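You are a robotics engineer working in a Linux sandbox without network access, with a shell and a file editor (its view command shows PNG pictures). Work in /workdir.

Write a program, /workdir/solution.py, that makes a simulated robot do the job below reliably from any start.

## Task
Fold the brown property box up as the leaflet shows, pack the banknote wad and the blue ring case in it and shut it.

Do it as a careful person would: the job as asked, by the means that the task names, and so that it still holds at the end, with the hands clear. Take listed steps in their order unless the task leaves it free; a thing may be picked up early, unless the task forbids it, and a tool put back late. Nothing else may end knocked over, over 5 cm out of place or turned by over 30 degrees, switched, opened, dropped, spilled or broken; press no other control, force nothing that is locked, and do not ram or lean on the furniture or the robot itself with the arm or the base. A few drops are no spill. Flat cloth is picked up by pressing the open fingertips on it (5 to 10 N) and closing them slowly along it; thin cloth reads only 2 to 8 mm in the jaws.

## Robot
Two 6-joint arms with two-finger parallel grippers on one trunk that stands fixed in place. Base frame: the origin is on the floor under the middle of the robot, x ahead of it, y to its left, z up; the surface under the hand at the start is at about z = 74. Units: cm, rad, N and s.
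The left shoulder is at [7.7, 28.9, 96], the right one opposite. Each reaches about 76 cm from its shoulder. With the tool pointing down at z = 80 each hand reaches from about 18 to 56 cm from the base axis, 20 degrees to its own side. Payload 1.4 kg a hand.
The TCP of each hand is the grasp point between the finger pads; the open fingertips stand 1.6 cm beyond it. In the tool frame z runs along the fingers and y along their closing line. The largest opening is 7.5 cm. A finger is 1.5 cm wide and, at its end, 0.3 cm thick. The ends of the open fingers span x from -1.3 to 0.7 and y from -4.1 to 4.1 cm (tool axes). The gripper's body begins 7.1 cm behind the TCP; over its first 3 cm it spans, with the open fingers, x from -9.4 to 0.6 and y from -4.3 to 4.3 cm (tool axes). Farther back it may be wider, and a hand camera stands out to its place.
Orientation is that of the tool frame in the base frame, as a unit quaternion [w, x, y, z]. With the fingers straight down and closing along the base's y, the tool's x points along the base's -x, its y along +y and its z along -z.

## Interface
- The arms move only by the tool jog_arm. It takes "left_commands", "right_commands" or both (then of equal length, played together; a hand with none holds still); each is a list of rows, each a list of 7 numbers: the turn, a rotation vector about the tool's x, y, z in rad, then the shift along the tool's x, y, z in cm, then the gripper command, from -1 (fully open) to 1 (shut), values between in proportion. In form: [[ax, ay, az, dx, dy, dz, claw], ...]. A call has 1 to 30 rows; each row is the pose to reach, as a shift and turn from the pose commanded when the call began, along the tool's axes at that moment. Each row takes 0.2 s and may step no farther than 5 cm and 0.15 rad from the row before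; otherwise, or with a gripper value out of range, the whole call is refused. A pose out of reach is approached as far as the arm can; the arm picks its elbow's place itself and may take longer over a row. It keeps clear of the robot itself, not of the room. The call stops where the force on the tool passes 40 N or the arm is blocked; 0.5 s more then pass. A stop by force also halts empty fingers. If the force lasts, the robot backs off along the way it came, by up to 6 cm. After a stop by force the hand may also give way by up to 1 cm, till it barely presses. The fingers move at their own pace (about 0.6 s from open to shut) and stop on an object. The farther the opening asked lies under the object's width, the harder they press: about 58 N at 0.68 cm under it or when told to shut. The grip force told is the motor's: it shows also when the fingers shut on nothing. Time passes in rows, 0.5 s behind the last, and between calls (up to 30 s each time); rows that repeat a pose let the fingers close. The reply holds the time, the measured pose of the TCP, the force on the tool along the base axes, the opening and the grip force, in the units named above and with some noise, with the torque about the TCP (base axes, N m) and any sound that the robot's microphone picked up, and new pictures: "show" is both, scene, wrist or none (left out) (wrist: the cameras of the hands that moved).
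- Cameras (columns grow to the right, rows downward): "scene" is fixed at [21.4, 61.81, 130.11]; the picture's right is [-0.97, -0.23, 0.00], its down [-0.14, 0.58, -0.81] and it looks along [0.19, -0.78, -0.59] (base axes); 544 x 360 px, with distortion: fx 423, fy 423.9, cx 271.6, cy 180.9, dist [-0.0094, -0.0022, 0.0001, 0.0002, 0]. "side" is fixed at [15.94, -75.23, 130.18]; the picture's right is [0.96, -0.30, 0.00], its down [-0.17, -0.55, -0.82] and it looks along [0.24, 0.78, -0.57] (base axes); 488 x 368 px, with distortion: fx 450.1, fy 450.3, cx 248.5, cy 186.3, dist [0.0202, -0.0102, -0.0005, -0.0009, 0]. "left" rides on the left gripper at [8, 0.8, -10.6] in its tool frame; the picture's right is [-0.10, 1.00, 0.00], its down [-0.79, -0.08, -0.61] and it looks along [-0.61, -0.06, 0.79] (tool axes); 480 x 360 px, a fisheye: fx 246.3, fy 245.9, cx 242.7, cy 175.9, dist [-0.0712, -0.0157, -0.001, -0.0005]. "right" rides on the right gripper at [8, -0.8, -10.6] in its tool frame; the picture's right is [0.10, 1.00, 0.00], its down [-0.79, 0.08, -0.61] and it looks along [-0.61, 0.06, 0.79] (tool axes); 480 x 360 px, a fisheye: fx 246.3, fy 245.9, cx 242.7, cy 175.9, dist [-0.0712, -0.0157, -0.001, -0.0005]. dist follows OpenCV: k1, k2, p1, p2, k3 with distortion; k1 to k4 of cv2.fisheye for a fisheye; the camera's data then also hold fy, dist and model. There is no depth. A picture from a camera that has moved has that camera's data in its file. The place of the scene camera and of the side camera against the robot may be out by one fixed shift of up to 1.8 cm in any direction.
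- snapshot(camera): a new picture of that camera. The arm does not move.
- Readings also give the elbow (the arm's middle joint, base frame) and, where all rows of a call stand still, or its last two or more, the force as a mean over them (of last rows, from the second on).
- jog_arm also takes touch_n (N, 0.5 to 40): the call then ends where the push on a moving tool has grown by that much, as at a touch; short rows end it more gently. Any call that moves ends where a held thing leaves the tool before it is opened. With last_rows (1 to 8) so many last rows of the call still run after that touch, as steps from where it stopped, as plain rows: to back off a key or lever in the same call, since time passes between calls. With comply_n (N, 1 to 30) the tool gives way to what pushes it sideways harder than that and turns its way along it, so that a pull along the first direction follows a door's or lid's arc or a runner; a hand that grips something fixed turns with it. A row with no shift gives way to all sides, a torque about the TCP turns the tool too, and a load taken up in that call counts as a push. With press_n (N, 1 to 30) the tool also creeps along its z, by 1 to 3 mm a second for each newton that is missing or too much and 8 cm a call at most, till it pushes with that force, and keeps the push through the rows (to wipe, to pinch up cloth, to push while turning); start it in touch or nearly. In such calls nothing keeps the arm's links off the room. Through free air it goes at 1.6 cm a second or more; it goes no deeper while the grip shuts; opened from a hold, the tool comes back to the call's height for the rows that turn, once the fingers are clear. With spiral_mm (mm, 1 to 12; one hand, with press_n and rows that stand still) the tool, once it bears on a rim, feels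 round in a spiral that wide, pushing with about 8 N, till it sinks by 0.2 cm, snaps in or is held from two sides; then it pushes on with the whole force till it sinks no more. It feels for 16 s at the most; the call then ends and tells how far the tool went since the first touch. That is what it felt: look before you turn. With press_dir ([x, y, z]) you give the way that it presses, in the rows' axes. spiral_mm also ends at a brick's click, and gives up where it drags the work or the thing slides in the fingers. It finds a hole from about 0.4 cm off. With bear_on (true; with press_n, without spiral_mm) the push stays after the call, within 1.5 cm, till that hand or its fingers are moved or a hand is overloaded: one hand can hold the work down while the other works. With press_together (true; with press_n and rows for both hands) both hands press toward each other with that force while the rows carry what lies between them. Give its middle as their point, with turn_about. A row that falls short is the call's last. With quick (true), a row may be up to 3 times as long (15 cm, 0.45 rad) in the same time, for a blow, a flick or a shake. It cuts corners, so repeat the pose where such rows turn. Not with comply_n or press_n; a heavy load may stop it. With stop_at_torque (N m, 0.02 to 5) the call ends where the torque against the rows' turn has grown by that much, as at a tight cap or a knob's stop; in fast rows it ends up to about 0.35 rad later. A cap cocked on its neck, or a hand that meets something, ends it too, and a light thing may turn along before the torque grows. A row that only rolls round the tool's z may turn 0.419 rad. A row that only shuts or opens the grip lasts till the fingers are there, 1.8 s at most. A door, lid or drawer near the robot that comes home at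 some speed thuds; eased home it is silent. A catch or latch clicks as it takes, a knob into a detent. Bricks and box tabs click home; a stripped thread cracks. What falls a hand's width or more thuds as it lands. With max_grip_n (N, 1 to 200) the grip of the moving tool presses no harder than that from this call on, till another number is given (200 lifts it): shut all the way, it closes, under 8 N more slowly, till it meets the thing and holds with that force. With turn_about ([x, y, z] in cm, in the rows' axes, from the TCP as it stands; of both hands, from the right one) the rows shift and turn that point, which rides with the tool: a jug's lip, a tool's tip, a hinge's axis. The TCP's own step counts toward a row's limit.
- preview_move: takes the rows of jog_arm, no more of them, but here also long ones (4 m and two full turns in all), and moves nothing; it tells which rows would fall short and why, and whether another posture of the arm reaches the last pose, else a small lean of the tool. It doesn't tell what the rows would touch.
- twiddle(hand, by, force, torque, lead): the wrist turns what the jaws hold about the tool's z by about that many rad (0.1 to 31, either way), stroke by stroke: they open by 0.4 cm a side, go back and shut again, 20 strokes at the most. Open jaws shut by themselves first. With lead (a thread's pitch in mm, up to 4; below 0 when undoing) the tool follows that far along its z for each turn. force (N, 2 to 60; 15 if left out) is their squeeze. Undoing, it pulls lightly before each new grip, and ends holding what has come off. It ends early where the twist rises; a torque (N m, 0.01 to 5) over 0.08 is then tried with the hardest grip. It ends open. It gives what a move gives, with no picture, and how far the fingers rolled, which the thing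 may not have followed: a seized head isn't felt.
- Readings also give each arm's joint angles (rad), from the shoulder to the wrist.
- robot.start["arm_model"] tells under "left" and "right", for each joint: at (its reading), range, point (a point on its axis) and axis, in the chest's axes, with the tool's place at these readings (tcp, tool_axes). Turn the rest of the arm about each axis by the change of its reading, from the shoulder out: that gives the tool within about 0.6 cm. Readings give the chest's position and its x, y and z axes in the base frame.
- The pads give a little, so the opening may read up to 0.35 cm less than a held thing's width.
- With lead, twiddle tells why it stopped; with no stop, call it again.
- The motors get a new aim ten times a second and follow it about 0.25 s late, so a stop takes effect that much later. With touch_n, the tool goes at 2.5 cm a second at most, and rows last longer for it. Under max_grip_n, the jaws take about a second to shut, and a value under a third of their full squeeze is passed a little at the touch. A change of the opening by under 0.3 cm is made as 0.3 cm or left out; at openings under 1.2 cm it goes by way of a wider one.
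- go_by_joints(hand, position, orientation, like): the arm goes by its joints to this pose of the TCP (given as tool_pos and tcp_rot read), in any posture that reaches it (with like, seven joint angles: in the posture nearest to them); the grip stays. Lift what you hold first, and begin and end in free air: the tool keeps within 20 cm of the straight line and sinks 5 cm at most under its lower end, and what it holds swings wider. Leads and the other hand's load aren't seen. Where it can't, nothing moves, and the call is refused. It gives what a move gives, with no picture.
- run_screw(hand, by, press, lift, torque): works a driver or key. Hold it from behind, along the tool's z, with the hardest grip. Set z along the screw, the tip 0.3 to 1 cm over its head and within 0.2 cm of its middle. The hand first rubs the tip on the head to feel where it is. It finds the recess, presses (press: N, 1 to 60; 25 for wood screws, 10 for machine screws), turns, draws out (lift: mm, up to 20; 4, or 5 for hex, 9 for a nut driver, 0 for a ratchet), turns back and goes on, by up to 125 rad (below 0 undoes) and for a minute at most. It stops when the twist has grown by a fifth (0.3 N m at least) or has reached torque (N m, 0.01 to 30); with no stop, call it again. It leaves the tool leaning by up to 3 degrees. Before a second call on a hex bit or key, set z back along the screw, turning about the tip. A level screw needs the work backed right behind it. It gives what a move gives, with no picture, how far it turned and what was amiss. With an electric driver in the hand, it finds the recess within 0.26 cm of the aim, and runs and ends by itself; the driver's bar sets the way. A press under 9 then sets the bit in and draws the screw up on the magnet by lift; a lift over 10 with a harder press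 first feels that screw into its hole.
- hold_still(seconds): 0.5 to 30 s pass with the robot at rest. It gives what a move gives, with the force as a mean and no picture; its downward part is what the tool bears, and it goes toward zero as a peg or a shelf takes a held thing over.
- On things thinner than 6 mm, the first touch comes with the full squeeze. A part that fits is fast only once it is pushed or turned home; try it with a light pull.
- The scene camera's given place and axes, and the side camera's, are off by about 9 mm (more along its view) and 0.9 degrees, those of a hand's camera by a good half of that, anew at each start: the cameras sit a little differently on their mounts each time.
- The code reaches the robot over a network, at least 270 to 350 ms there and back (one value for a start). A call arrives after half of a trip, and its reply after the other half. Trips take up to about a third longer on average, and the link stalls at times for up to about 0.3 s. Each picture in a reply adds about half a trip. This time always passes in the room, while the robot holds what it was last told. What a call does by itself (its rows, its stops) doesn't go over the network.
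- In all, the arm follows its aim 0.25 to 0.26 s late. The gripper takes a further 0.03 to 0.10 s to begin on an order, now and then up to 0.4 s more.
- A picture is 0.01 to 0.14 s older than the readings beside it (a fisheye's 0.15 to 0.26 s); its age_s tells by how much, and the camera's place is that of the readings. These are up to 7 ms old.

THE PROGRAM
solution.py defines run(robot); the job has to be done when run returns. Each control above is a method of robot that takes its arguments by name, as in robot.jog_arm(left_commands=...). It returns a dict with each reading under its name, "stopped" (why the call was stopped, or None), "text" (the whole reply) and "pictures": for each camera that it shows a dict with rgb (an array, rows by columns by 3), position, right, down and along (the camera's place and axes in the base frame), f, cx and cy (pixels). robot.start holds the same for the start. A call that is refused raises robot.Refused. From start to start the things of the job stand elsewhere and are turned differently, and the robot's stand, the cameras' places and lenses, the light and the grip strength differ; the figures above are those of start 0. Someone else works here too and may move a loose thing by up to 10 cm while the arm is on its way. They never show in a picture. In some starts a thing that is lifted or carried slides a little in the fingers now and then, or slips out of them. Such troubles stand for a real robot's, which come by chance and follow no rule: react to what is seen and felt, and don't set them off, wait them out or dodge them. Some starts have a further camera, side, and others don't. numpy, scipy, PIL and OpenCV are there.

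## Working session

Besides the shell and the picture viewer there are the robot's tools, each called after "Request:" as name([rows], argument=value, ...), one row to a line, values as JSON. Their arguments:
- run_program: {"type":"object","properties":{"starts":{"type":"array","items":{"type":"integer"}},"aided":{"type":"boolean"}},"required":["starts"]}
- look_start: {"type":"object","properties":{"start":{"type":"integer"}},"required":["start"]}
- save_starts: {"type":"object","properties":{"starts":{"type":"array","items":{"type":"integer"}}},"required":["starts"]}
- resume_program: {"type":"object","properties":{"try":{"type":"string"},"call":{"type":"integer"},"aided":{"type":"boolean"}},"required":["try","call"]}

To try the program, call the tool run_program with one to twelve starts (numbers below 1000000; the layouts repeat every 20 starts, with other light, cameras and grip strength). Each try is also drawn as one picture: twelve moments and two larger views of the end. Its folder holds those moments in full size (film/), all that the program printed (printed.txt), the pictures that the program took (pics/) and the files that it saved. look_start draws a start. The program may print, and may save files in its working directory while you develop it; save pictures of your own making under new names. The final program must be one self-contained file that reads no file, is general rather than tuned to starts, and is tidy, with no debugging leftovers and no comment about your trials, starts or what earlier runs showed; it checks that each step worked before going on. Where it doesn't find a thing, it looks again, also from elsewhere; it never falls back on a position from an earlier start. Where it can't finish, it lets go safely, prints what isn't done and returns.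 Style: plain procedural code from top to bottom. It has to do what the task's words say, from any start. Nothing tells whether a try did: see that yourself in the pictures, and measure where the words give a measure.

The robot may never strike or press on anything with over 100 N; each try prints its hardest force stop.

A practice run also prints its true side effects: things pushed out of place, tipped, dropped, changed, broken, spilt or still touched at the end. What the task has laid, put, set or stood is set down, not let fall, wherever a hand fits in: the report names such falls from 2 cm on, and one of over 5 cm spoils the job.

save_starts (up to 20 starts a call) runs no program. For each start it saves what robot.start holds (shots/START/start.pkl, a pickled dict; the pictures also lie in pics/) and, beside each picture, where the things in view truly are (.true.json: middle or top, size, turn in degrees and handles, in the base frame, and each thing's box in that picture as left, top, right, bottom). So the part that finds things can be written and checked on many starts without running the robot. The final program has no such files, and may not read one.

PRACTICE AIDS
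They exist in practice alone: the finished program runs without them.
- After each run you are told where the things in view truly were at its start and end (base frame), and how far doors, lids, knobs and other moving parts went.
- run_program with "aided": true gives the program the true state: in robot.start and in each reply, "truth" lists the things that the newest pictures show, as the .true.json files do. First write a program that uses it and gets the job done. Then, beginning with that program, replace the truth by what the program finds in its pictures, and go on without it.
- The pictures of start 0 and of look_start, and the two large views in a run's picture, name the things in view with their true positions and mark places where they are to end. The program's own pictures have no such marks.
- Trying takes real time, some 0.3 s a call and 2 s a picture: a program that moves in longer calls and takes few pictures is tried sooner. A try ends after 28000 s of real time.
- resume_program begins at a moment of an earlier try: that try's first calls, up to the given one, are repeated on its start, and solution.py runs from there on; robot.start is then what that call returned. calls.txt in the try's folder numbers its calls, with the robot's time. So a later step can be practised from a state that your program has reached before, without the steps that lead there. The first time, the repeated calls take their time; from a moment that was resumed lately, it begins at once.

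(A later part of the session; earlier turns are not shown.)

```bash
cd /workdir && cat src/a_arm.py src/b_move.py
```

```text
"""Folds a roll-end mailer box, packs the banknote wad and the ring case in it and shuts it.

Lengths are in cm. The box frame has its origin under the middle of the box's floor, with u (x) toward
the lid, v (y) to the left and z up.
"""
import re
from itertools import product

import cv2
import numpy as np
from scipy.ndimage import distance_transform_edt, map_coordinates
from scipy.optimize import least_squares
from scipy.spatial.distance import cdist
from scipy.spatial.transform import Rotation

EX, EY, EZ = np.eye(3)
HANDS = ('left', 'right')
SIDE = {'left': 1.0, 'right': -1.0}
OTHER = {'left': 'right', 'right': 'left'}
TABLE = 74.0

# All that is known of the robot and the box; filled in by begin().
S = {}


class Failed(Exception):
    """A step could not be done."""


# ---------------------------------------------------------------- geometry

def unit(v):
    v = np.asarray(v, float)
    return v / (np.linalg.norm(v, axis=-1, keepdims=True) + 1e-12)


def rot(v):
    return cv2.Rodrigues(np.asarray(v, float))[0]


def rotvec(R):
    return Rotation.from_matrix(R).as_rotvec()


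def turn(axis, deg):
    return rot(np.asarray(axis, float) * np.radians(deg))


def frame(R=np.eye(3), p=(0, 0, 0)):
    T = np.eye(4)
    T[:3, :3] = R
    T[:3, 3] = p
    return T


def inv(T):
    return frame(T[:3, :3].T, -T[:3, :3].T @ T[:3, 3])


def apply(T, P):
    return np.asarray(P, float) @ T[:3, :3].T + T[:3, 3]


def hinge(point, axis, rad):
    R = rot(np.asarray(axis, float) * rad)
    return frame(R, np.asarray(point, float) - R @ np.asarray(point, float))


def between(A, B, s):
    D = inv(A) @ B
    return A @ frame(rot(s * rotvec(D[:3, :3])), s * D[:3, 3])


def apart(A, B):
    return np.linalg.norm(A[:3, 3] - B[:3, 3])


def nudge(x):
    """A small motion given as three angles in degrees and a shift."""
    return frame(rot(np.radians(x[:3])), x[3:6])


def on_table(x, y, deg):
    return frame(turn(EZ, deg), [x, y, TABLE])


def place_of(T):
    return np.array([T[0, 3], T[1, 3], np.degrees(np.arctan2(T[1, 0], T[0, 0]))])


def corners(xs, ys, zs):
    return np.array([(x, y, z) for x in xs for y in ys for z in zs], float)


# ---------------------------------------------------------------- arms

LIVE = [0, 1, 3, 4, 5, 6]  # the joints that can move
TIP = 1.6  # from the TCP to the fingertips
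OPEN = 7.5
# Sections of a finger: tool z, tool x of its flared edge, thickness.
FINGER = [(1.6, -0.5, 0.3), (0.3, -1.3, 0.52), (-1.5, -2.5, 0.95), (-4.5, -5.5, 2.15), (-6.3, -9.4, 2.35)]


# Balls round the left hand (tool frame and radius), by which the robot keeps it off itself.
BALLS = np.array([[8.76, 0.86, -11.8, 1.33], [4.51, 0.3, -13.75, 0.8], [-0.8, 3, -7.6, 1.1], [-0.8, -3, -7.6, 1.1],
                  [-8.7, 3.3, -7.8, 0.8], [-8.7, -3.3, -7.8, 0.8], [-4.06, 0, -13.1, 2.55], [-1.8, 0, -4.4, 1.9],
                  [-0.2, 0, -0.9, 0.9], [-4.46, 0, -17.3, 3.5]])
SHELF = np.array([[-20, -60, 79.8], [16.7, 60, 86.1]])  # the plate that carries the arms


def load_arm(start, h):
    m = start['arm_model'][h]
    chest = np.array(start['chest position'])
    axes = Rotation.from_matrix(np.array(m['tool_axes']).T).as_matrix()
    return dict(at=np.array(m['at'])[LIVE], range=np.array(m['range'])[LIVE], axis=unit(m['axis'])[LIVE],
                point=np.array(m['point'])[LIVE] + chest, tool=frame(axes, np.array(m['tcp']) + chest))


def chain(h, q):
    """The TCP's pose, its Jacobian and a point on each joint's axis."""
    arm = S['arm'][h]
    T = np.eye(4)
    points, axes = np.empty((6, 3)), np.empty((6, 3))
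    for i in range(6):
        points[i], axes[i] = apply(T, arm['point'][i]), T[:3, :3] @ arm['axis'][i]
        T = T @ hinge(arm['point'][i], arm['axis'][i], q[i] - arm['at'][i])
    T = T @ arm['tool']
    return T, np.vstack([np.cross(axes, T[:3, 3] - points).T, axes.T]), points


def fk(h, q):
    return chain(h, q)[0]


def ik(h, T, q=None):
    """Joint angles for a TCP pose, and whether they reach it."""
    arm = S['arm'][h]
    if q is None:
        wrist = apply(T, [-4.4, 0, -16.6]) - arm['point'][0]
        bearing = np.arctan2(wrist[1], wrist[0])
        local = rot(-bearing * EZ) @ T[:3, :3]
        n = np.cross(local[:, 2], EY)
        roll = np.arctan2(local[:, 1] @ n, -local[:, 0] @ n)
        q = [-SIDE[h] * bearing, 0.8, 1.4, 0.7, 1.57, -SIDE[h] * roll]
    q = np.array(q, float)
    for _ in range(40):
        F, J, _ = chain(h, q)
        error = np.r_[T[:3, 3] - F[:3, 3], 20 * rotvec(T[:3, :3] @ F[:3, :3].T)]
        if np.linalg.norm(error) < 2e-3:
            return q, True
        J[3:] *= 20
        step = np.linalg.solve(J.T @ J + 0.05 * np.eye(6), J.T @ error)
        q += step * min(1.0, 0.4 / np.abs(step).max())
        q[2] = max(q[2], 0.02)
    return q, False


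def hand_pieces(h, gap):
    """The hand as convex pieces in the tool frame: fingers, body, motor, camera."""
    pieces = []
    for s in (1, -1):
        cuts = [corners((x, 0.6), (s * gap / 2, s * (gap / 2 + t)), (z,)) for z, x, t in FINGER]
        pieces += [np.vstack(pair) for pair in zip(cuts, cuts[1:])]
    return pieces + [corners((-9.4, 0.6), (-4.5, 4.5), (-10.1, -6.3)), corners((-7.6, -1.2), (-3.2, 3.2), (-20, -10.1)),
                     corners((7, 10.5), SIDE[h] * 0.8 + np.array([-1.6, 1.6]), (-13.5, -10))]


def balls(h, q):
    """Centres and radii of balls round the hand (the first nine), the wrist and the forearm."""
    T, J, P = chain(h, q)
    axis = J[3:, 4] * np.sign(J[3:, 4] @ (P[4] - P[3]))
    centres = np.vstack([apply(T, BALLS[:, :3] * [1, SIDE[h], 1]), P[4] + 3 * axis, P[4] - axis, P[3],
                         0.75 * P[3] + 0.25 * P[2], (P[3] + P[2]) / 2])
    return centres, np.r_[BALLS[:, 3], 3.7, 3.6, 5, 3.5, 3.5]


def off_block(P, low, high):
    """Distances of points from a block."""
    return np.linalg.norm(np.maximum(0, np.maximum(low - P, P - high)), axis=-1)


def off_hand(h, gap, P):
    """Distances of points (tool frame) from the hand."""
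    zs, flares, thicknesses = np.array(FINGER[::-1]).T
    x, y, z = P[:, 0], np.abs(P[:, 1]) - gap / 2, np.clip(P[:, 2], zs[0], zs[-1])
    across = np.maximum(0.7 * (np.interp(z, zs, flares) - x), x - 0.6)
    through = np.maximum(-y, y - np.interp(z, zs, thicknesses))
    fingers = np.linalg.norm(np.maximum(0, [across, through, np.abs(P[:, 2] - z)]), axis=0)
    return np.min([fingers] + [off_block(P, piece.min(0), piece.max(0)) for piece in hand_pieces(h, gap)[-3:]], axis=0)


def hand_points(h, gap):
    """Points along the edges of the hand's pieces, in the tool frame."""
    return np.vstack([np.linspace(piece[i], piece[i + step], 2 + int(np.linalg.norm(piece[i + step] - piece[i]) / 2))
                      for piece in hand_pieces(h, gap) for step in (1, 2, 4) for i in range(8) if not i & step])


# ---------------------------------------------------------------- motion

# Per joint: how far the motor and the link behind it give (rad per N m), and the lag from friction, sag and play (rad).
GIVE = 1 / np.array([80.0, 75.0, 80.0, 10.0, 11.0, 10.0])
FLEX = 1 / np.array([800.0, 800.0, 800.0, 110.0, 110.0, 110.0])
DRAG = np.array([4.0, 12.0, 8.0, 6.0, 8.0, 6.5]) / 1000
SAG = np.array([-0.5, 1.0, -4.5, 1.3, -1.3, -0.5]) / 1000
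PLAY = np.array([2.5, 0, 0, 0, 0, 0]) / 1000
DETOURS = [(0, 0, 0), (0, 0, 5), (0, 7, 3), (-4, 3, 8), (0, 15, 6), (0, 8, 15)]


def read_pose(h):
    w, x, y, z = S['now'][h + '_tcp_rot']
    return frame(Rotation.from_quat([x, y, z, w]).as_matrix(), S['now'][h + '_tool_pos'])


def joints(h):
    """The joint angles as read, less the play and the flexing that the motors do not see."""
    return np.array(S['now'][h + '_joint angles'])[LIVE] - PLAY * S['way'][h] - FLEX * S['torque'][h]


def stand(h, error):
    """An arm's error is 6 joint offsets in degrees and a nudge of its foot; this is the nudge."""
    foot = S['arm'][h]['point'][0]
    return frame(p=foot) @ nudge(error[6:]) @ frame(p=-foot)


def true_pose(h, q, error=None):
    error = (error or S['error'])[h]
    return stand(h, error) @ fk(h, q + np.radians(error[:6]))


def tool(h):
    return true_pose(h, joints(h))


def tip(h):
    """Where the point between the fingertips is, in the box frame."""
    return apply(inv(S['box']) @ tool(h), [0, 0, TIP])


def gap_of(h):
    return S['now'][h + '_finger_gap']


def aim(z, x):
    """The orientation with the fingers along z and the camera toward x."""
    z = unit(z)
    x = unit(np.asarray(x, float) - z * (z @ np.asarray(x, float)))
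    return np.column_stack([x, np.cross(z, x), z])


def at(p, R, gap=0.0, push=(0, 0, 0), base=None):
    """A waypoint: fingertip point, orientation, opening and push (N), given in the box frame or in base."""
    B = S['box'] if base is None else base
    return apply(B, p), B[:3, :3] @ R, float(gap), B[:3, :3] @ np.asarray(push, float)


def tcp(point):
    p, R = point[:2]
    return frame(R, p - TIP * R[:, 2])


def waypoint(T, gap):
    return apply(T, [0, 0, TIP]), T[:3, :3], gap, np.zeros(3)


def posture(h, point, q=None):
    """The joint readings at a waypoint, and the least distance to a joint's end (negative: out of reach)."""
    q, reached = ik(h, inv(stand(h, S['error'][h])) @ tcp(point), q)
    q = q - np.radians(S['error'][h][:6])
    low, high = S['arm'][h]['range'].T
    return q, np.minimum(q - low, high - q).min() if reached else -1.0


def reaches(h, point, room=0.04):
    return posture(h, point)[1] > room


def mix(a, b, s):
    return (a[0] + s * (b[0] - a[0]), a[1] @ rot(s * rotvec(a[1].T @ b[1])),
            a[2] + s * (b[2] - a[2]), a[3] + s * (b[3] - a[3]))


def commands(h, path):
    """The poses to command so that the soft, rubbing joints follow the path and push as it asks."""
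    q, _ = posture(h, S['want'][h], joints(h))
    limits = S['arm'][h]['range']
    way = S['way'][h]
    plan = []
    for point in path:
        before, (q, room) = q, posture(h, point, q)
        if room < -0.1:
            raise Failed(f'the {h} hand cannot reach {np.round(point[0])}')
        way = np.clip(way + (q - before) / 0.002, -1, 1)
        torque = chain(h, q)[1].T @ np.r_[point[3], np.cross(TIP * point[1][:, 2], point[3])] / 100
        order = q + way * (DRAG + PLAY) + SAG + torque * (GIVE + FLEX)
        plan.append((fk(h, np.clip(order, limits[:, 0] + 0.01, limits[:, 1] - 0.01)), point[2], way, torque))
    return plan


def split_rows(plans):
    """Puts rows in between wherever one would be longer than the robot allows."""
    rows = {h: [] for h in plans}
    here = dict(S['cmd'])
    for row in zip(*plans.values()):
        moves = [inv(here[h]) @ order[0] for h, order in zip(plans, row)]
        parts = 1 + int(max(max(np.linalg.norm(D[:3, 3]) / 4.8, np.linalg.norm(rotvec(D[:3, :3])) / 0.14) for D in moves))
        for h, order in zip(plans, row):
            rows[h] += [(between(here[h], order[0], (i + 1) / parts),) + order[1:] for i in range(parts)]
            here[h] = order[0]
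    return rows


def send(plans, **options):
    """Plays the rows in one call. Gives the robot's reply."""
    for h, plan in plans.items():
        moves = [(inv(S['cmd'][h]) @ T, gap) for T, gap, _, _ in plan]
        options[h + '_commands'] = [np.r_[rotvec(D[:3, :3]), D[:3, 3], np.clip(1 - 2 * gap / OPEN, -1, 1)].tolist()
                                    for D, gap in moves]
    S['now'] = S['robot'].jog_arm(**options)
    for h, plan in plans.items():
        S['cmd'][h], _, S['way'][h], S['torque'][h] = plan[-1]
    return S['now']['text']


def after_stop(plans, moving):
    """Card that springs out of the fingers or jolts the holding hand stops both hands.
    Gives the rows by which they take up their work again, or None if it was anything else."""
    S['cmd'], S['adrift'] = {h: read_pose(h) for h in HANDS}, set(HANDS)
    stop = re.search(r'row (\d+) \((\w+) hand', S['now']['text'])
    slipped = 'left the tool' in S['now']['text']
    dropped = [h for h in moving if slipped and S['hold'][h] in ITEMS]
    S['hold'].update(dict.fromkeys(dropped))
    if dropped or not stop or (stop[2] in moving and not slipped):
        return None
    done = int(stop[1]) - 1
    count = len(next(iter(plans.values()))) - done
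    return {h: plans[h][done:] if h in plans else commands(h, [S['want'][h]]) * count for h in HANDS}


def after_shortfall(plans, began):
    """A row that would bring an arm too close to the robot is the call's last, and is played only in part.
    Gives the rows that lie beyond that place, or None if the hand is left far from its goal."""
    short = re.search(r'(\w+) hand out of reach.*?\(row (\d+).*?short by ([\d.]+) cm', S['now']['text'])
    if not short:
        return None
    h, row = short[1], int(short[2])
    S['cmd'].update({k: plan[row - 1][0] for k, plan in plans.items()})
    before = plans[h][row - 2][0] if row > 1 else began[h]
    S['cmd'][h] = between(S['cmd'][h], before, min(1, float(short[3]) / (apart(S['cmd'][h], before) + 0.01)))
    S['adrift'].add(h)
    if len(plans[h]) > row + 2 or apart(S['cmd'][h], plans[h][-1][0]) < 1.5:
        return {k: plan[row + 2:] for k, plan in plans.items()}
    return None


def play(paths, **options):
    """Moves the hands along paths of equal length."""
    plans = {h: commands(h, path) for h, path in paths.items()}
    S['want'].update({h: path[-1] for h, path in paths.items()})
    stops = 0
    while any(plans.values()):
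        plans, began = split_rows(plans), dict(S['cmd'])
        text = send({h: plan[:30] for h, plan in plans.items()}, **options)
        options = {}
        if 'click' in text:
            S['clicked'] |= set(paths)
        stopped = S['now']['stopped']
        if not stopped and 'out of reach' not in text:
            plans = {h: plan[30:] for h, plan in plans.items()}
            continue
        plans = after_stop(plans, paths) if stopped else after_shortfall(plans, began)
        stops += 1
        if plans is None or stops > 3:
            for h in HANDS if stopped else paths:
                S['want'][h] = waypoint(tool(h), S['want'][h][2])
            raise Failed('it slipped from the fingers' if 'left the tool' in text else 'a move was cut short')


def go(ways, step=1.0, rest=1, **options):
    """Walks each hand through its waypoints, in straight lines and in step with the other."""
    paths = {h: [] for h in ways}
    here = {h: S['want'][h] for h in ways}
    for points in zip(*ways.values()):
        goal = dict(zip(ways, points))
        rows = 1
        for h in ways:
            a, b = here[h], goal[h]
            rows = max(rows, np.linalg.norm(b[0] - a[0]) / step, abs(b[2] - a[2]) / (2 * step),
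                       np.linalg.norm(rotvec(a[1].T @ b[1])) / min(0.1, 0.15 * step) + np.linalg.norm(b[3] - a[3]) / 4)
        rows = int(np.ceil(rows))
        for h in ways:
            paths[h] += [mix(here[h], goal[h], (i + 1) / rows) for i in range(rows)]
        here = goal
    return play({h: paths[h] + [here[h]] * rest for h in ways}, **options)


def swing(ways, rest=1, **options):
    """Takes each hand through free air to its waypoints, turning the joints evenly."""
    paths = {}
    for h, points in ways.items():
        paths[h] = []
        q, _ = posture(h, S['want'][h], joints(h))
        for point in points:
            goal, room = posture(h, point)
            if room < -0.1:
                raise Failed(f'the {h} hand cannot reach {np.round(point[0])}')
            poses = [fk(h, q + s * (goal - q)) for s in np.linspace(0, 1, 7)]
            rate = max(max(apart(a, b) / 3.2, np.linalg.norm(rotvec(a[:3, :3].T @ b[:3, :3])) / 0.1)
                       for a, b in zip(poses, poses[1:]))
            for s in np.linspace(0, 1, int(6 * rate) + 2)[1:]:
                paths[h].append(waypoint(true_pose(h, q + s * (goal - q)), point[2]))
            q = goal
    count = max(map(len, paths.values())) + rest
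    return play({h: path + path[-1:] * (count - len(path)) for h, path in paths.items()}, **options)


def home(h):
    return at([29, SIDE[h] * 31, TABLE + 15], aim(-EZ, [-0.7, SIDE[h], 0]), OPEN, base=np.eye(4))


def felt(h):
    """The force (N, box frame) with which the fingertips push, from how far the joints lag their orders."""
    read = np.array(S['now'][h + '_joint angles'])[LIVE]
    lag = ik(h, S['cmd'][h], read)[0] - ik(h, read_pose(h), read)[0] - SAG - S['way'][h] * DRAG
    T, J, _ = chain(h, read)
    arms = (J[:3] + np.cross(J[3:].T, TIP * T[:3, 2]).T).T / 100
    return S['box'][:3, :3].T @ np.linalg.lstsq(arms * (GIVE / DRAG)[:, None], lag / DRAG, rcond=None)[0]


def clearances(h, q, gap, things, other):
    """How far the hand and arm keep from the other arm, the robot's plate, the table and each cloud of points."""
    centres, radii = balls(h, q)
    T, pieces = true_pose(h, q), np.array(hand_pieces(h, gap))
    wrist = apply(stand(h, S['error'][h]), centres[9:])
    return np.array([(cdist(centres, other[0]) - radii[:, None] - other[1]).min(),
                     (off_block(centres, *SHELF) - radii).min(),
                     min(apply(T, pieces)[..., 2].min(), (wrist[:, 2] - radii[9:]).min()) - TABLE]
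                    + [min(off_hand(h, gap, apply(inv(T), cloud)).min(), (cdist(cloud, wrist) - radii[9:]).min())
                       for cloud in things])


def in_the_way(h):
    """Clouds of points on a hand, the box and its surroundings, and balls round that hand's arm."""
    return [apply(tool(h), hand_points(h, gap_of(h))), obstacles(), surroundings()], balls(h, joints(h))


def roomy(h, point):
    """Whether a hand reaches a waypoint and is clear there of the robot and the things round the box."""
    q, room = posture(h, point)
    return room > 0.04 and clearances(h, q, point[2], *in_the_way(OTHER[h]))[[0, 1, 3, 5]].min() > 1.5


def travel(h, goal, rest=0):
    """Takes a hand through free air to a waypoint, round the other arm and the things on the table."""
    here, (things, other) = S['want'][h], in_the_way(OTHER[h])
    ends = [clearances(h, posture(h, point)[0], point[2], things, other) for point in (here, goal)]
    need = np.minimum(np.minimum(*ends), 2.0) - 0.3
    routes = []
    for first, second in sorted(product(DETOURS, repeat=2), key=lambda pair: np.linalg.norm(pair, axis=1).sum()):
        route = [(p + np.multiply(shift, [1, SIDE[h], 1]), R, gap, np.zeros(3))
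                 for (p, R, gap, _), shift in ((here, first), (goal, second)) if any(shift)] + [goal]
        if all(reaches(h, point, 0) for point in route[:-1]):
            stops = [np.r_[posture(h, point)[0], point[2]] for point in [here] + route]
            spare = min((clearances(h, q, b[6], things, other) - need).min()
                        for a, b in zip(stops, stops[1:])
                        for q in np.linspace(a[:6], b[:6], 3 + int(np.abs(b - a)[:6].max() / 0.1)))
            routes.append((spare, route))
            if spare >= 0:
                break
    spare, route = max(routes, key=lambda option: option[0])
    if spare < 0: note('tight route', h, spare, need)
    if spare < -1.5:
        raise Failed(f'the {h} hand has no clear way')
    swing({h: route}, rest=rest)
    if h in S['adrift']:
        x, y, z, w = Rotation.from_matrix(S['cmd'][h][:3, :3]).as_quat().tolist()
        S['now'] = S['robot'].go_by_joints(hand=h, position=S['cmd'][h][:3, 3].tolist(), orientation=[w, x, y, z],
                                           like=list(S['now'][h + '_joint angles']))
        S['adrift'].remove(h)
```

```bash
cd /workdir && cat sum.sh; ./sum.sh | sed 's/; the commanded pose.*//' | uniq | cut -c1-190
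```

```text
#!/bin/bash
# sum.sh [runprefix]: troubles of all tries of the last run
D=$(ls -d /workdir/runs/$1* | tail -1)
for d in ${D%_start*}_start*; do echo "## ${d##*/} pry $(grep -h '\] pry' $d/out.txt | sed 's/.*\] pry \[[^]]*\] \([0-9.]*\).*/\1/' | tr '\n' ' ') seat $(grep -ho 'seated [-0-9]*' $d/out.txt | cut -c8- | tr '\n' ' ') looks $(grep -c '\] see' $d/out.txt) minq $(grep -ho 'see q[0-9.]*' $d/out.txt | sort | head -1 | cut -c6-)"
grep -h -E 'Trying|Not done|is folded|WRONG|MOVED|tight|>>|Error| < |study failed' $d/out.txt | grep -v "'heard: click'\]" | cut -c1-200; done
## 083_start502 pry 27  seat -14 0  looks 26 minq 0.86
[127] >> ['stopped in row 3 (right hand): the force on the tool passed its limit at 40 N (the readings are from after the stop)
The box is folded, packed and shut.
## 083_start503 pry 37  seat -14 0  looks 29 minq 0.81
Trying to pack the ring case: it has slid in the fingers or come down on something.
[381] set_down:1345 < pack:1405
The box is folded, packed and shut.
## 083_start505 pry  seat  looks 0 minq 
[37] >> ["left hand out of reach, approached as far as the arm can: row 5 (row 5: the arm would meet the robot's body; short by 1.3 cm and 0.035 rad)"]
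[38] >> ["left hand out of reach, approached as far as the arm can: row 1 (row 1: the arm would meet the robot's body; short by 4.4 cm and 0.105 rad)"]
Trying to set the banknote wad aside: a move was cut short.
[38] play:375 < swing:413 < travel:473 < look_at_item:1303 < pick:1324 < park:1369
[42] >> ["left hand out of reach, approached as far as the arm can: row 10 (row 10: the arm would meet the robot's body; short by 0.2 cm and 0.052 rad)"]
[43] >> ["left hand out of reach, approached as far as the arm can: row 1 (row 1: the arm would meet the robot's body; short by 0.4 cm and 0.105 rad)"]
[44] >> ["left hand out of reach, approached as far as the arm can: row 1 (row 1: the arm would meet the robot's body; short by 0.4 cm and 0.105 rad)"]
[45] >> ["left hand out of reach, approached as far as the arm can: row 1 (row 1: the arm would meet the robot's body; short by 0.5 cm and 0.105 rad)"]
Trying to set the banknote wad aside: a move was cut short.
[45] play:375 < swing:413 < travel:473 < look_at_item:1303 < pick:1324 < park:1369
[49] >> ["left hand out of reach, approached as far as the arm can: row 10 (row 10: the arm would meet the robot's body; short by 0.3 cm and 0.052 rad)"]
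[50] >> ["left hand out of reach, approached as far as the arm can: row 1 (row 1: the arm would meet the robot's body; short by 0.5 cm and 0.105 rad)"]
[51] >> ["left hand out of reach, approached as far as the arm can: row 1 (row 1: the arm would meet the robot's body; short by 0.5 cm and 0.105 rad)"]
[52] >> ["left hand out of reach, approached as far as the arm can: row 1 (row 1: the arm would meet the robot's body; short by 0.5 cm and 0.105 rad)"]
Trying to set the banknote wad aside: a move was cut short.
[52] play:375 < swing:413 < travel:473 < look_at_item:1303 < pick:1324 < park:1369
[56] >> ["left hand out of reach, approached as far as the arm can: row 10 (row 10: the arm would meet the robot's body; short by 0.3 cm and 0.052 rad)"]
[57] >> ["left hand out of reach, approached as far as the arm can: row 1 (row 1: the arm would meet the robot's body; short by 0.5 cm and 0.105 rad)"]
[58] >> ["left hand out of reach, approached as far as the arm can: row 1 (row 1: the arm would meet the robot's body; short by 0.5 cm and 0.105 rad)"]
[59] >> ["left hand out of reach, approached as far as the arm can: row 1 (row 1: the arm would meet the robot's body; short by 0.5 cm and 0.105 rad)"]
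Trying to set the banknote wad aside: a move was cut short.
[59] play:375 < swing:413 < travel:473 < look_at_item:1303 < pick:1324 < park:1369
[63] >> ["left hand out of reach, approached as far as the arm can: row 10 (row 10: the arm would meet the robot's body; short by 0.2 cm and 0.052 rad)"]
[64] >> ["left hand out of reach, approached as far as the arm can: row 1 (row 1: the arm would meet the robot's body; short by 0.5 cm and 0.105 rad)"]
[65] >> ["left hand out of reach, approached as far as the arm can: row 1 (row 1: the arm would meet the robot's body; short by 0.5 cm and 0.105 rad)"]
[66] >> ["left hand out of reach, approached as far as the arm can: row 1 (row 1: the arm would meet the robot's body; short by 0.4 cm and 0.105 rad)"]
Trying to set the banknote wad aside: a move was cut short.
[66] play:375 < swing:413 < travel:473 < look_at_item:1303 < pick:1324 < park:1369
Not done: set the banknote wad aside, set the ring case aside, lay the flat box out, lift the lid, fold the back wall up, fold the front wall up, fold the back ears in, fold the front ears i
## 083_start507 pry 37  seat 0 -14  looks 37 minq 0.39
Trying to pack the ring case: it has slid in the fingers or come down on something.
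[391] set_down:1345 < pack:1405
[408] see q0.40 lid=-5~2 LW=-20~2 RW=12~3 err [-6.5  18.2  17.46] floor-71 LW-20 RI+10 RW+11 WRONG
[412] see q0.39 lid=13~2 LW=33~2 RW=-4~2 err [-2.71 15.49 32.83] lid+13 LW+34 RT-7 RI+8 WRONG
Trying to find the ring case: the box was lost from view.
[412] see_box:1034 < recover:2007
[420] see q0.49  err [-4.72 29.01  2.13] RT-7 RI+7 WRONG
[424] see q0.55  err [ 2.74 17.11  2.03] RT-6 RI+10 WRONG
[428] see q0.53  err [ 2.77 16.77  1.89] RT-7 RI+8 WRONG
Trying to pack the ring case: the box was lost from view.
[428] see_box:1034 < recover:2007
[440] see q0.42 lid=1~2 LW=-22~2 RW=17~2 err [-8.23 30.42 14.54] LW-22 RT-9 WRONG
[444] see q0.50 lid=63~1 LW=-4~1 RW=7~2 err [ 0.37 18.04 20.08] lid+63 RT-8 RI+6 WRONG
Trying to pack the ring case: the box was lost from view.
[444] see_box:1034 < recover:2007
[456] see q0.40 lid=6~2 LW=10~2 RW=0~2 err [-4.84 29.41  4.9 ] lid+6 LW+11 RT-8 RI+6 WRONG
[460] see q0.55 lid=-4~2 LW=5~2 RW=10~2 err [ 2.92 16.65 -0.31] RT-8 RI+6 WRONG
Trying to pack the ring case: the box was lost from view.
[460] see_box:1034 < recover:2007
[472] see q0.49 lid=59~1 LW=8~2 RW=33~2 err [-7.8  30.25  9.7 ] lid+59 LW+8 RT-8 RI+6 WRONG
[476] see q0.54 lid=41~1 LW=-4~1 RW=24~2 err [ 3.18 16.69 -0.94] lid+41 RT-7 RI+7 WRONG
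Trying to pack the ring case: the box was lost from view.
[476] see_box:1034 < recover:2007
Not done: pack the ring case, shut the lid.
## 083_start510 pry 27 18  seat -14 -14  looks 29 minq 0.82
[321] >> ['stopped in row 1 (left hand): the force on the tool passed its limit at 40 N (the readings are from after the stop)
[359] >> ['stopped in row 5 (right hand): the force on the tool passed its limit at 40 N (the readings are from after the stop)
Trying to pack the ring case: it has slid in the fingers or come down on something.
[412] set_down:1345 < pack:1405
The box is folded, packed and shut.
## 083_start511 pry 37  seat -14 0  looks 28 minq 0.85
Trying to pack the ring case: it has slid in the fingers or come down on something.
[383] set_down:1345 < pack:1405
The box is folded, packed and shut.
## 083_start515 pry 37  seat  looks 16 minq 0.90
[186] >> ["left hand out of reach, approached as far as the arm can: row 2 (row 2: the arm would meet the robot's body; short by 0.6 cm and 0.052 rad)"]
[187] >> ["left hand out of reach, approached as far as the arm can: row 1 (row 1: the arm would meet the robot's body; short by 1.0 cm and 0.052 rad)"]
[188] >> ["left hand out of reach, approached as far as the arm can: row 1 (row 1: the arm would meet the robot's body; short by 1.5 cm and 0.052 rad)"]
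[189] >> ["left hand out of reach, approached as far as the arm can: row 1 (row 1: the arm would meet the robot's body; short by 1.9 cm and 0.052 rad)"]
Trying to fold the back ears in: a move was cut short.
[189] play:375 < go:393 < follow:1207 < fold_ear:1729
[217] >> ["left hand out of reach, approached as far as the arm can: row 1 (row 1: the arm would meet the robot's body; short by 0.6 cm and 0.052 rad)"]
Trying to fold the back ears in: a move was cut short.
[217] play:375 < go:393 < follow:1207 < fold_ear:1729
[245] >> ["left hand out of reach, approached as far as the arm can: row 1 (row 1: the arm would meet the robot's body; short by 0.7 cm and 0.087 rad)"]
Trying to fold the back ears in: a move was cut short.
[245] play:375 < go:393 < follow:1207 < fold_ear:1729
[273] >> ["left hand out of reach, approached as far as the arm can: row 1 (row 1: the arm would meet the robot's body; short by 0.7 cm and 0.07 rad)"]
Trying to fold the back ears in: a move was cut short.
[273] play:375 < go:393 < follow:1207 < fold_ear:1729
[301] >> ["left hand out of reach, approached as far as the arm can: row 1 (row 1: the arm would meet the robot's body; short by 0.8 cm and 0.087 rad)"]
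Trying to fold the back ears in: a move was cut short.
[301] play:375 < go:393 < follow:1207 < fold_ear:1729
Not done: fold the back ears in, fold the front ears in, roll the right wall in, roll the left wall in, pack the banknote wad, pack the ring case, shut the lid.
## 083_start535 pry 37  seat -19 0  looks 31 minq 0.84
Trying to pack the ring case: it has slid in the fingers or come down on something.
[388] set_down:1345 < pack:1405
Trying to pack the ring case: it has slid in the fingers or come down on something.
[422] set_down:1345 < pack:1405
The box is folded, packed and shut.
```

```bash
cd /workdir && grep -n -E 'places|leaflet' runs/083_start515/out.txt runs/083_start535/out.txt runs/081_start415/out.txt runs/081_start435/out.txt runs/081_start1015/out.txt runs/083_start505/out.txt runs/081_start405/out.txt | cut -c1-220; echo; sed -n '1,200p' runs/083_start515/out.txt | grep -n -E '^\[(17[5-9]|18[0-9]|19[0-9])\]' | cut -c1-200
```

```text
runs/083_start515/out.txt:7:[24] places [28.  6.  0.] [27.  6.  0.] [38.  0.  0.]
runs/083_start535/out.txt:7:[24] places [27.  6.  0.] [34.5  0.   0. ] [38.  0.  0.]
runs/081_start415/out.txt:7:[24] places [28.  6.  0.] [35.5  0.   0. ] [38.  0.  0.]
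runs/081_start435/out.txt:8:[24] places [27.5  6.   0. ] [35.  0.  0.] [38.  0.  0.]
runs/081_start1015/out.txt:7:[24] places [27.  6.  0.] [34.5  0.   0. ] [38.  0.  0.]
runs/083_start505/out.txt:7:[24] places [29.  6.  0.] [32.5  6.   0. ] [38.  0.  0.]
runs/081_start405/out.txt:7:[24] places [29.  6.  0.] [32.5  6.   0. ] [38.  0.  0.]

56:[182] see q0.94 back=77~1 lid=8~1 err [0.28 0.15 0.29] 
57:[185] f [ 2.7 11.1  2. ] err [0.3 0.2 0. ] g0.0 F[ 0. -2. -1.] box [26.7, 6.0, 74.2] y-1 t0 back=74.2 front=44.6 LBE=38.5 lid=9.6 RO=0.6 RW=1.4
58:[186] >> ["left hand out of reach, approached as far as the arm can: row 2 (row 2: the arm would meet the robot's body; short by 0.6 cm and 0.052 rad)"]
59:[186] f [1.9 9.8 2. ] err [ 0.3  0.5 -0. ] g0.0 F[ 1. -3. -2.] box [26.7, 5.9, 74.2] y-1 t0 LBE=59.2
60:[187] >> ["left hand out of reach, approached as far as the arm can: row 1 (row 1: the arm would meet the robot's body; short by 1.0 cm and 0.052 rad)"]
61:[187] f [1.9 9.8 2. ] err [ 0.3  0.5 -0. ] g0.0 F[ 1. -3. -2.] 
62:[188] >> ["left hand out of reach, approached as far as the arm can: row 1 (row 1: the arm would meet the robot's body; short by 1.5 cm and 0.052 rad)"]
63:[188] f [1.9 9.8 2. ] err [ 0.3  0.5 -0. ] g0.0 F[ 1. -3. -2.] box [26.7, 5.9, 74.1] y-1 t0 
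64:[189] >> ["left hand out of reach, approached as far as the arm can: row 1 (row 1: the arm would meet the robot's body; short by 1.9 cm and 0.052 rad)"]
66:[189] play:375 < go:393 < follow:1207 < fold_ear:1729
67:[189] == before recover 
68:[189] let_go left [np.float64(-1.3), np.float64(-0.9), np.float64(0.3), np.float64(-0.7), 1, np.float64(-0.2)]
```

```bash
cd /workdir && cat src/c_track.py src/c_u_items.py
```

```text
# ---------------------------------------------------------------- fitting things to the edges in pictures

BINS = 8  # directions of edges that are told apart
VIEWS = [(0.45, -0.6, -0.65), (0.25, -0.4, -0.9), (0.3, -0.85, -0.45)]  # ways in which the left hand looks at the box
UNKNOWN = 40  # the doubt, in degrees, about a crease that may stand anywhere
RANGES = dict(floor=(0, 100), front=(0, 100), back=(0, 105), lid=(-15, 95), tuck=(-10, 120),
              outer=(0, 92), top=(-5, 95), inner=(-5, 120), ear=(-20, 125), wing=(-30, 175))


def make_shape(outlines, build):
    """A thing of flat faces. Its edge points are weights of its corners, which build(angles) gives."""
    flat = np.vstack(outlines)
    eye = np.eye(len(flat))
    faces = np.split(np.arange(len(flat)), np.cumsum([len(outline) for outline in outlines])[:-1])
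    rows = [(eye[a] + (i + 0.5) / count * (eye[b] - eye[a]), eye[b] - eye[a], k)
            for k, face in enumerate(faces) for a, b in zip(face, np.roll(face, -1))
            for count in [int(np.linalg.norm(flat[b] - flat[a]) / 0.5)] for i in range(count)]
    points, ways, owners = map(np.array, zip(*rows))
    return dict(build=build, faces=faces, points=points, ways=ways, owners=owners, seams=np.zeros(len(rows), bool))


def pruned(shape, keep):
    return dict(shape, **{key: shape[key][keep] for key in ('points', 'ways', 'owners', 'seams')})


def box_corners(angles):
    poses = panel_poses(dict(zip(PANELS, angles)))
    return np.vstack([apply(poses[name], panel[3]) for name, panel in PANELS.items()])


def box_shape():
    """Each crease is kept once, as a seam of the panel that turns about it."""
    panels = list(PANELS.values())
    shape = make_shape([panel[3] for panel in panels], box_corners)
    flat = box_corners(np.zeros(len(panels)))
    keep = np.ones(len(shape['owners']), bool)
    for i, (point, way) in enumerate(zip(shape['points'] @ flat, unit(shape['ways'] @ flat))):
        beside = (point + 0.1 * np.cross(EZ, way))[:2]
        for k, panel in enumerate(panels):
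            if cv2.pointPolygonTest(panel[3][:, :2].astype(np.float32), tuple(beside), False) > 0:
                shape['seams'][i], keep[i] = True, k < shape['owners'][i]
    hulls = [face[cv2.convexHull(flat[face, :2].astype(np.float32), returnPoints=False)[:, 0]] for face in shape['faces']]
    return pruned(dict(shape, faces=hulls), keep)


def block_shape(length, width, height):
    """A block on the table, less its corners, which may be rounded."""
    block = corners((-length / 2, length / 2), (-width / 2, width / 2), (0, height))
    outlines = [block[face] for face in ([1, 3, 7, 5], [0, 1, 3, 2], [4, 5, 7, 6], [0, 1, 5, 4], [2, 3, 7, 6])]
    shape = make_shape(outlines, lambda angles: np.vstack(outlines))
    return pruned(shape, cdist((shape['points'] @ np.vstack(outlines))[:, :2], block[:, :2]).min(1) > 0.5)


BOX = box_shape()


def trace_edges(view, mask=1):
    """Adds to a view, for each direction, the nearest edge to every pixel and a reward for lying close to it."""
    shades = np.log(view['rgb'] + 25)
    slopes = np.array([cv2.Sobel(shades, cv2.CV_32F, *order) for order in ((1, 0), (0, 1))]) * 1000 / 8
    dx, dy = np.take_along_axis(slopes, np.hypot(*slopes).argmax(-1)[None, ..., None], -1)[..., 0]
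    free = unhidden(view) * mask
    edges = cv2.Canny(dx.astype(np.int16), dy.astype(np.int16), 22, 40, L2gradient=True) * free > 0
    direction = np.arctan2(dx, -dy)
    reach = 4.0 if view['name'] in HANDS else 2.0
    rewards, nearest = [], []
    for k in range(BINS):
        askew = np.abs(np.sin(direction - k * np.pi / BINS)) > 0.33
        distance, index = distance_transform_edt(~edges | askew, return_indices=True)
        close = np.exp(-0.5 * (distance / reach) ** 2).astype(np.float32)
        rewards.append((close - 0.8 * cv2.blur(close, (41, 41)) - 0.15) * free)
        nearest.append(index[::-1].transpose(1, 2, 0))
    return dict(view, free=free, rewards=np.array(rewards), nearest=np.array(nearest), pose=camera_pose(view))


def cells(view, pixels):
    """Rows and columns of pixels, and whether they lie on the picture."""
    rounded = pixels.round().astype(int)
    kept = np.clip(rounded, 0, np.array(view['free'].shape[::-1]) - 1)
    return kept[..., 1], kept[..., 0], (kept == rounded).all(-1)


def placed(shape, state):
    """A thing's corners. Its state is x, y and turn on the table, then its angles."""
    return apply(on_table(*state[:3]), shape['build'](state[3:]))


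def sight(view, T, shape, state):
    """The edge points that a camera at T sees: their numbers, pixels, normals and direction bins."""
    rays = placed(shape, state) - T[:3, 3]
    points = shape['points'] @ rays
    seen = ~shape['seams'] | (np.abs(state.take(3 + shape['owners'], mode='clip')) > 40)
    for face in shape['faces']:
        sides = np.cross(rays[face], rays[np.roll(face, -1)])
        normal = unit(sides.sum(0))
        facing = np.sign(rays[face[0]] @ normal)
        seen &= (facing * points @ sides.T < 0).any(1) | (facing * (points - rays[face[0]]) @ normal < 0.12)
    pixels = project(view, T, points + T[:3, 3])
    rows, columns, inside = cells(view, pixels)
    seen = np.flatnonzero(seen & inside & (view['free'][rows, columns] > 0) & (unit(points) @ T[:3, 2] > 0.5))
    along = unit(project(view, T, points[seen] + T[:3, 3] + 0.001 * shape['ways'][seen] @ rays) - pixels[seen])
    bins = np.round(np.arctan2(along[:, 1], along[:, 0]) * BINS / np.pi).astype(int) % BINS
    return seen, pixels[seen], along[:, ::-1] * [1, -1], bins


def rewards(views, shape, state, shifts=np.zeros((1, 3))):
    """How well a thing lies on the edges of the views, for each shift of it."""
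    total, points = np.zeros(len(shifts)), shape['points'] @ placed(shape, state)
    for view in views:
        seen, _, _, bins = sight(view, view['pose'], shape, state)
        rows, columns, inside = cells(view, project(view, view['pose'], points[seen] + shifts[:, None]))
        total += (view['rewards'][bins, rows, columns] * inside).sum(1)
    return total


def changes(doubt, step):
    count = int(min(90, 2.5 * doubt) / step)
    return step * np.arange(-count, count + 1)


def best_place(views, shape, guess, doubt, state):
    """The state moved to that place round the guess which fits best."""
    shifts = corners(changes(doubt[0], 0.4), changes(doubt[1], 0.4), (0,))
    turns = changes(doubt[2], 2.5 if shape is BOX else 7.5)
    scores = np.array([rewards(views, shape, np.r_[guess[:3] + a * EZ, state[3:]], shifts) - (a / doubt[2]) ** 2 for a in turns])
    k, i = np.unravel_index((scores - ((shifts / doubt[0]) ** 2).sum(1)).argmax(), scores.shape)
    return np.r_[guess[:3] + turns[k] * EZ + shifts[i], state[3:]]


def best_folds(views, guess, doubt, state):
    """Turns each doubtful crease of the box to where it fits best. Gives the score and the state."""
    for i in 3 + np.flatnonzero(doubt[3:] > 4):
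        angles = np.clip(guess[i] + changes(doubt[i], max(2.5, doubt[i] / 10)), *RANGES[list(PANELS)[i - 3].split()[-1]])
        trials = [np.r_[state[:i], a, state[i + 1:]] for a in np.unique(angles)]
        scores = [rewards(views, BOX, trial)[0] - (((trial - guess) / doubt) ** 2).sum() for trial in trials]
        state = trials[np.argmax(scores)]
    return max(scores), state


def search(views, shape, guess, doubt):
    """A rough fit."""
    state = guess
    for _ in range(2):
        state = best_place(views, shape, guess, doubt, state)
        if not (doubt[3:] > 4).any():
            break
        starts = np.unique([np.where(doubt == UNKNOWN, angle, state) for angle in (state, 0, 35, 70, 90)], axis=0)
        state = max((best_folds(views, guess, doubt, start) for start in starts), key=lambda fit: fit[0])[1]
    return state


def fit_shape(views, shape, guess, doubt):
    """The state that fits the views best, how sure each part of it is, and the share of edges found."""
    count = len(guess)
    x = np.r_[search(views, shape, guess, doubt), np.zeros(6 * len(views))]
    prior = np.r_[guess, np.zeros(6 * len(views))]
    trust = np.diag(np.r_[doubt, ([0.2] * 3 + [0.08] * 3) * len(views)] ** -2.0)

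    def cameras(x):
        return [view['pose'] @ nudge(slip) for view, slip in zip(views, x[count:].reshape(-1, 6))]
    for scale in (4, 3, 2, 1.5, 1.5):
        pairs = []
        for view, T in zip(views, cameras(x)):
            seen, pixels, normals, bins = sight(view, T, shape, x[:count])
            rows, columns, _ = cells(view, pixels)
            pairs.append((shape['points'][seen], view['nearest'][bins, rows, columns], normals))

        def offsets(x):
            block = placed(shape, x[:count])
            return np.vstack([project(view, T, points @ block) - edges
                              for view, T, (points, edges, _) in zip(views, cameras(x), pairs)])
        normals, off = np.vstack([pair[2] for pair in pairs]), offsets(x)
        J = np.array([((offsets(x + 0.01 * e) - off) * normals).sum(1) / 0.01 for e in np.eye(len(x))])
        distance = np.linalg.norm(off, axis=1)
        weighted = J * 0.15 / (1 + (distance / (1.5 * scale)) ** 2) ** 2
        spread = np.linalg.inv(weighted @ J.T + trust)
        x = x - spread @ (weighted @ (off * normals).sum(1) + trust @ (x - prior))
    return x[:count], np.sqrt(np.diag(spread))[:count], (distance < 2.5).sum() / (len(distance) + 10)


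def box_state():
    return np.r_[place_of(S['box']), [S['fold'][name] for name in PANELS]]


def viewpoint(h, k):
    """The k-th place from which a hand's camera has the box in view."""
    way = unit(np.multiply(VIEWS[k], [1, SIDE[h], 1]))
    p = S['box'][:3, 3] + [2, 0, 4] - 16 * way
    return at([max(p[0], 29), p[1], p[2]], aim(way, [-1, -0.4 * SIDE[h], 0]), OPEN, base=np.eye(4))


def see_box(free, folds=None, moved=0.6, least=0.0):
    """Measures the box's place and folds, looking with the free hands from place after place until it is sure.
    folds gives the expected angle of each crease that was worked on, and how far that may be off;
    least is a share of the box's edges that has to be seen in any case."""
    guess, doubt = box_state(), np.r_[moved, moved, 4 * moved, [3.5 if abs(S['fold'][name]) > 10 else 1.2 for name in PANELS]]
    doubt[3] = 0.3
    changed = [3 + list(PANELS).index(name) for name in folds or {}]
    for i, expected in zip(changed, (folds or {}).values()):
        guess[i], doubt[i] = expected
    S['fold'], views = dict(zip(PANELS, guess[3:])), []
    for k in range(len(VIEWS)):
        for h in free:
            travel(h, viewpoint(h, k), rest=2)
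        views += [trace_edges(view) for view in look(*(free if k else S['slip']))]
        if UNKNOWN in doubt and not k:
            continue
        state, spread, share = fit_shape(views, BOX, guess, doubt)
        state, share = judge(views, guess, doubt, state, spread, share)  # dev
        if share < max(least, 0.72 - 0.06 * k):
            doubt[:3] = np.maximum(doubt[:3], [4.5, 4.5, 12])
        elif UNKNOWN in doubt or (spread[changed] < 5 + 2 * k).all():
            S['box'], S['fold'] = on_table(*state[:3]), dict(zip(PANELS, state[3:]))
            return
    raise Failed('the box was lost from view')


# ---------------------------------------------------------------- the things to pack, and the leaflet

WAD, CASE = 'banknote wad', 'ring case'
ITEMS = {WAD: (5.2, 6.6, 1.8), CASE: (4.6, 4.6, 2.4)}
SHAPES = {name: block_shape(*size) for name, size in ITEMS.items()}


def beside_box(view):
    """1 where the picture shows neither the robot nor the box."""
    mask = unhidden(view)
    pixels = project(view, camera_pose(view), placed(BOX, box_state()))
    for face in BOX['faces']:
        cv2.fillConvexPoly(mask, pixels[face].round().astype(np.int32), 0)
    return mask


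def map_points(mask):
    (x0, y0), _, pitch = AREA
    return np.argwhere(mask)[:, ::-1] * pitch + [x0, y0]


def coloured(view, name):
    """Where a picture has an item's colour: blue, or much paler than the wood."""
    red, green, blue = np.moveaxis(view['rgb'], -1, 0)
    bluish = blue > 1.15 * red + 5
    return bluish if name == CASE else (view['hue'] > view['wood'] + 0.13) & (green > 25) & ~bluish


def find_leaflet(views):
    """Notes the part of the table that the leaflet stands on or hides: a large white area behind the box."""
    votes = np.zeros((2,) + AREA[1][::-1], np.float32)
    for view in views:
        red, green, blue = np.moveaxis(view['rgb'], -1, 0)
        free = beside_box(view)
        white = coloured(view, WAD) & (blue > 0.75 * red) & (green > 0.8 * np.average(green, weights=view['warm'] + 1e-6))
        sheet = (plan_view(view, white * free, *AREA, TABLE + 0.5) > 0.5).astype(np.uint8)
        outlines, sheet = cv2.findContours(sheet, cv2.RETR_EXTERNAL, cv2.CHAIN_APPROX_SIMPLE)[0], 0 * sheet
        for outline in outlines:
            if cv2.contourArea(outline) * AREA[2] ** 2 > 80:
                cv2.fillConvexPoly(sheet, cv2.convexHull(outline), 1)
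        votes += [sheet, plan_view(view, view['warm'] * free, *AREA, TABLE + 0.5) * (1 - sheet)]
    points = map_points(cv2.morphologyEx((votes[0] > votes[1]).astype(np.uint8), cv2.MORPH_OPEN, np.ones((9, 9))))
    S['leaflet'] = np.vstack([points[points[:, 0] > S['box'][0, 3] + 10], [200, 0]])


def off_leaflet(P):
    return cdist(np.atleast_2d(P)[:, :2], S['leaflet']).min()


def patches(views, name):
    """Places where a patch of an item's colour and size lies on the wood, each with how clearly (up to 1)."""
    votes = np.zeros((3,) + AREA[1][::-1], np.float32)
    for view in views:
        tinted, free = coloured(view, name), beside_box(view)
        votes += [plan_view(view, image * free, *AREA, TABLE + ITEMS[name][2]) for image in (tinted, view['warm'] * ~tinted, 1)]
    radius = AREA[2] * np.hypot(*np.mgrid[-15:16, -15:16])
    disc, ring = ([cv2.filter2D(vote, -1, kernel / kernel.sum()) for vote in votes]
                  for kernel in (radius < 2.3, abs(radius - 6) < 1))
    score = disc[0] / (disc[2] + 0.3) * (ring[1] / (ring[2] + 0.1)) ** 2
    peaks = (score == cv2.dilate(score, np.ones((17, 17)))) & (score > 0.15)
    found = sorted(zip(map_points(peaks), score[peaks]), key=lambda patch: -patch[1])
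    return [(p, clear) for p, clear in found if 18 < p[0] < 72 and off_leaflet(p) > 1.5][:3]


def fit_item(views, name, near):
    """How well an item's edges and colour are seen near a point or a place (about 1 at best), and its place."""
    place, _, share = fit_shape(views, SHAPES[name], np.r_[near, 0][:3], np.array([0.8, 0.8, 90 if len(near) < 3 else 10]))
    top = apply(on_table(*place), corners(*[np.linspace(-1.8, 1.8, 5)] * 2, ITEMS[name][2:]))
    tint = max(sample(coloured(view, name) * view['free'], project(view, view['pose'], top), 0).mean() for view in views)
    note('item', name, near, place, share, tint, item_error(name, place))
    return share + 0.2 * tint, place


def find_item(name, views=()):
    """Seeks an item on the table: in the views given, then from one place after another."""
    views = [trace_edges(view) for view in views]
    for k in range(len(SURVEY) + 1):
        if k:
            views = views[-2:] + [trace_edges(view) for view in sorted(survey(k - 1), key=lambda view: view['name'] in HANDS)]
        for near, clear in patches(views, name):
            score, place = fit_item(views, name, near)
            if score + 0.4 * clear > 1.1 - 0.02 * k:
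                S['items'][name] = place
                return
    raise Failed(f'the {name} was not found')


def mouth(view):
    """1 where the picture shows the inside of the open box."""
    pixels = project(view, camera_pose(view), apply(S['box'], corners((-DEEP, DEEP), (-WING, WING), (HIGH,))))
    return cv2.fillConvexPoly(np.zeros(view['hue'].shape, np.uint8), cv2.convexHull(pixels.round().astype(np.int32)), 1)


def find_dropped(name):
    """Seeks an item that slipped from the fingers: in the box, where it may stay, and then on the table."""
    if all(map(rolled, HANDS)):
        for h in HANDS:
            travel(h, viewpoint(h, 1), rest=2)
        views = [trace_edges(view, mouth(view)) for view in look(*S['slip'])]
        score, place = max((fit_item(views, name, apply(S['box'], v * EY)[:2]) for v in (-3.5, 0, 3.5)), key=lambda fit: fit[0])
        if score > 0.85:
            S['packed'][name] = place_of(inv(S['box']) @ on_table(*place))
            return
    find_item(name)


def obstacles():
    """Points on the box as it stands."""
    poses = panel_poses(S['fold'])
    return np.vstack([apply(S['box'] @ poses[name], np.vstack([outline, rim(outline, 1.5)[0], outline.mean(0)]))
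                      for name, (_, _, _, outline) in PANELS.items()])


def surroundings():
    """Points on the items that lie on the table, and on the leaflet, which leans back."""
    foot = S['leaflet'][np.unique(S['leaflet'][:, 1], return_index=True)[1][::4]]
    return np.vstack([np.c_[foot + [0.4 * z, 0], np.full(len(foot), TABLE + z)] for z in range(0, 30, 4)]
                     + [placed(SHAPES[name], place) for name, place in S['items'].items()])
```

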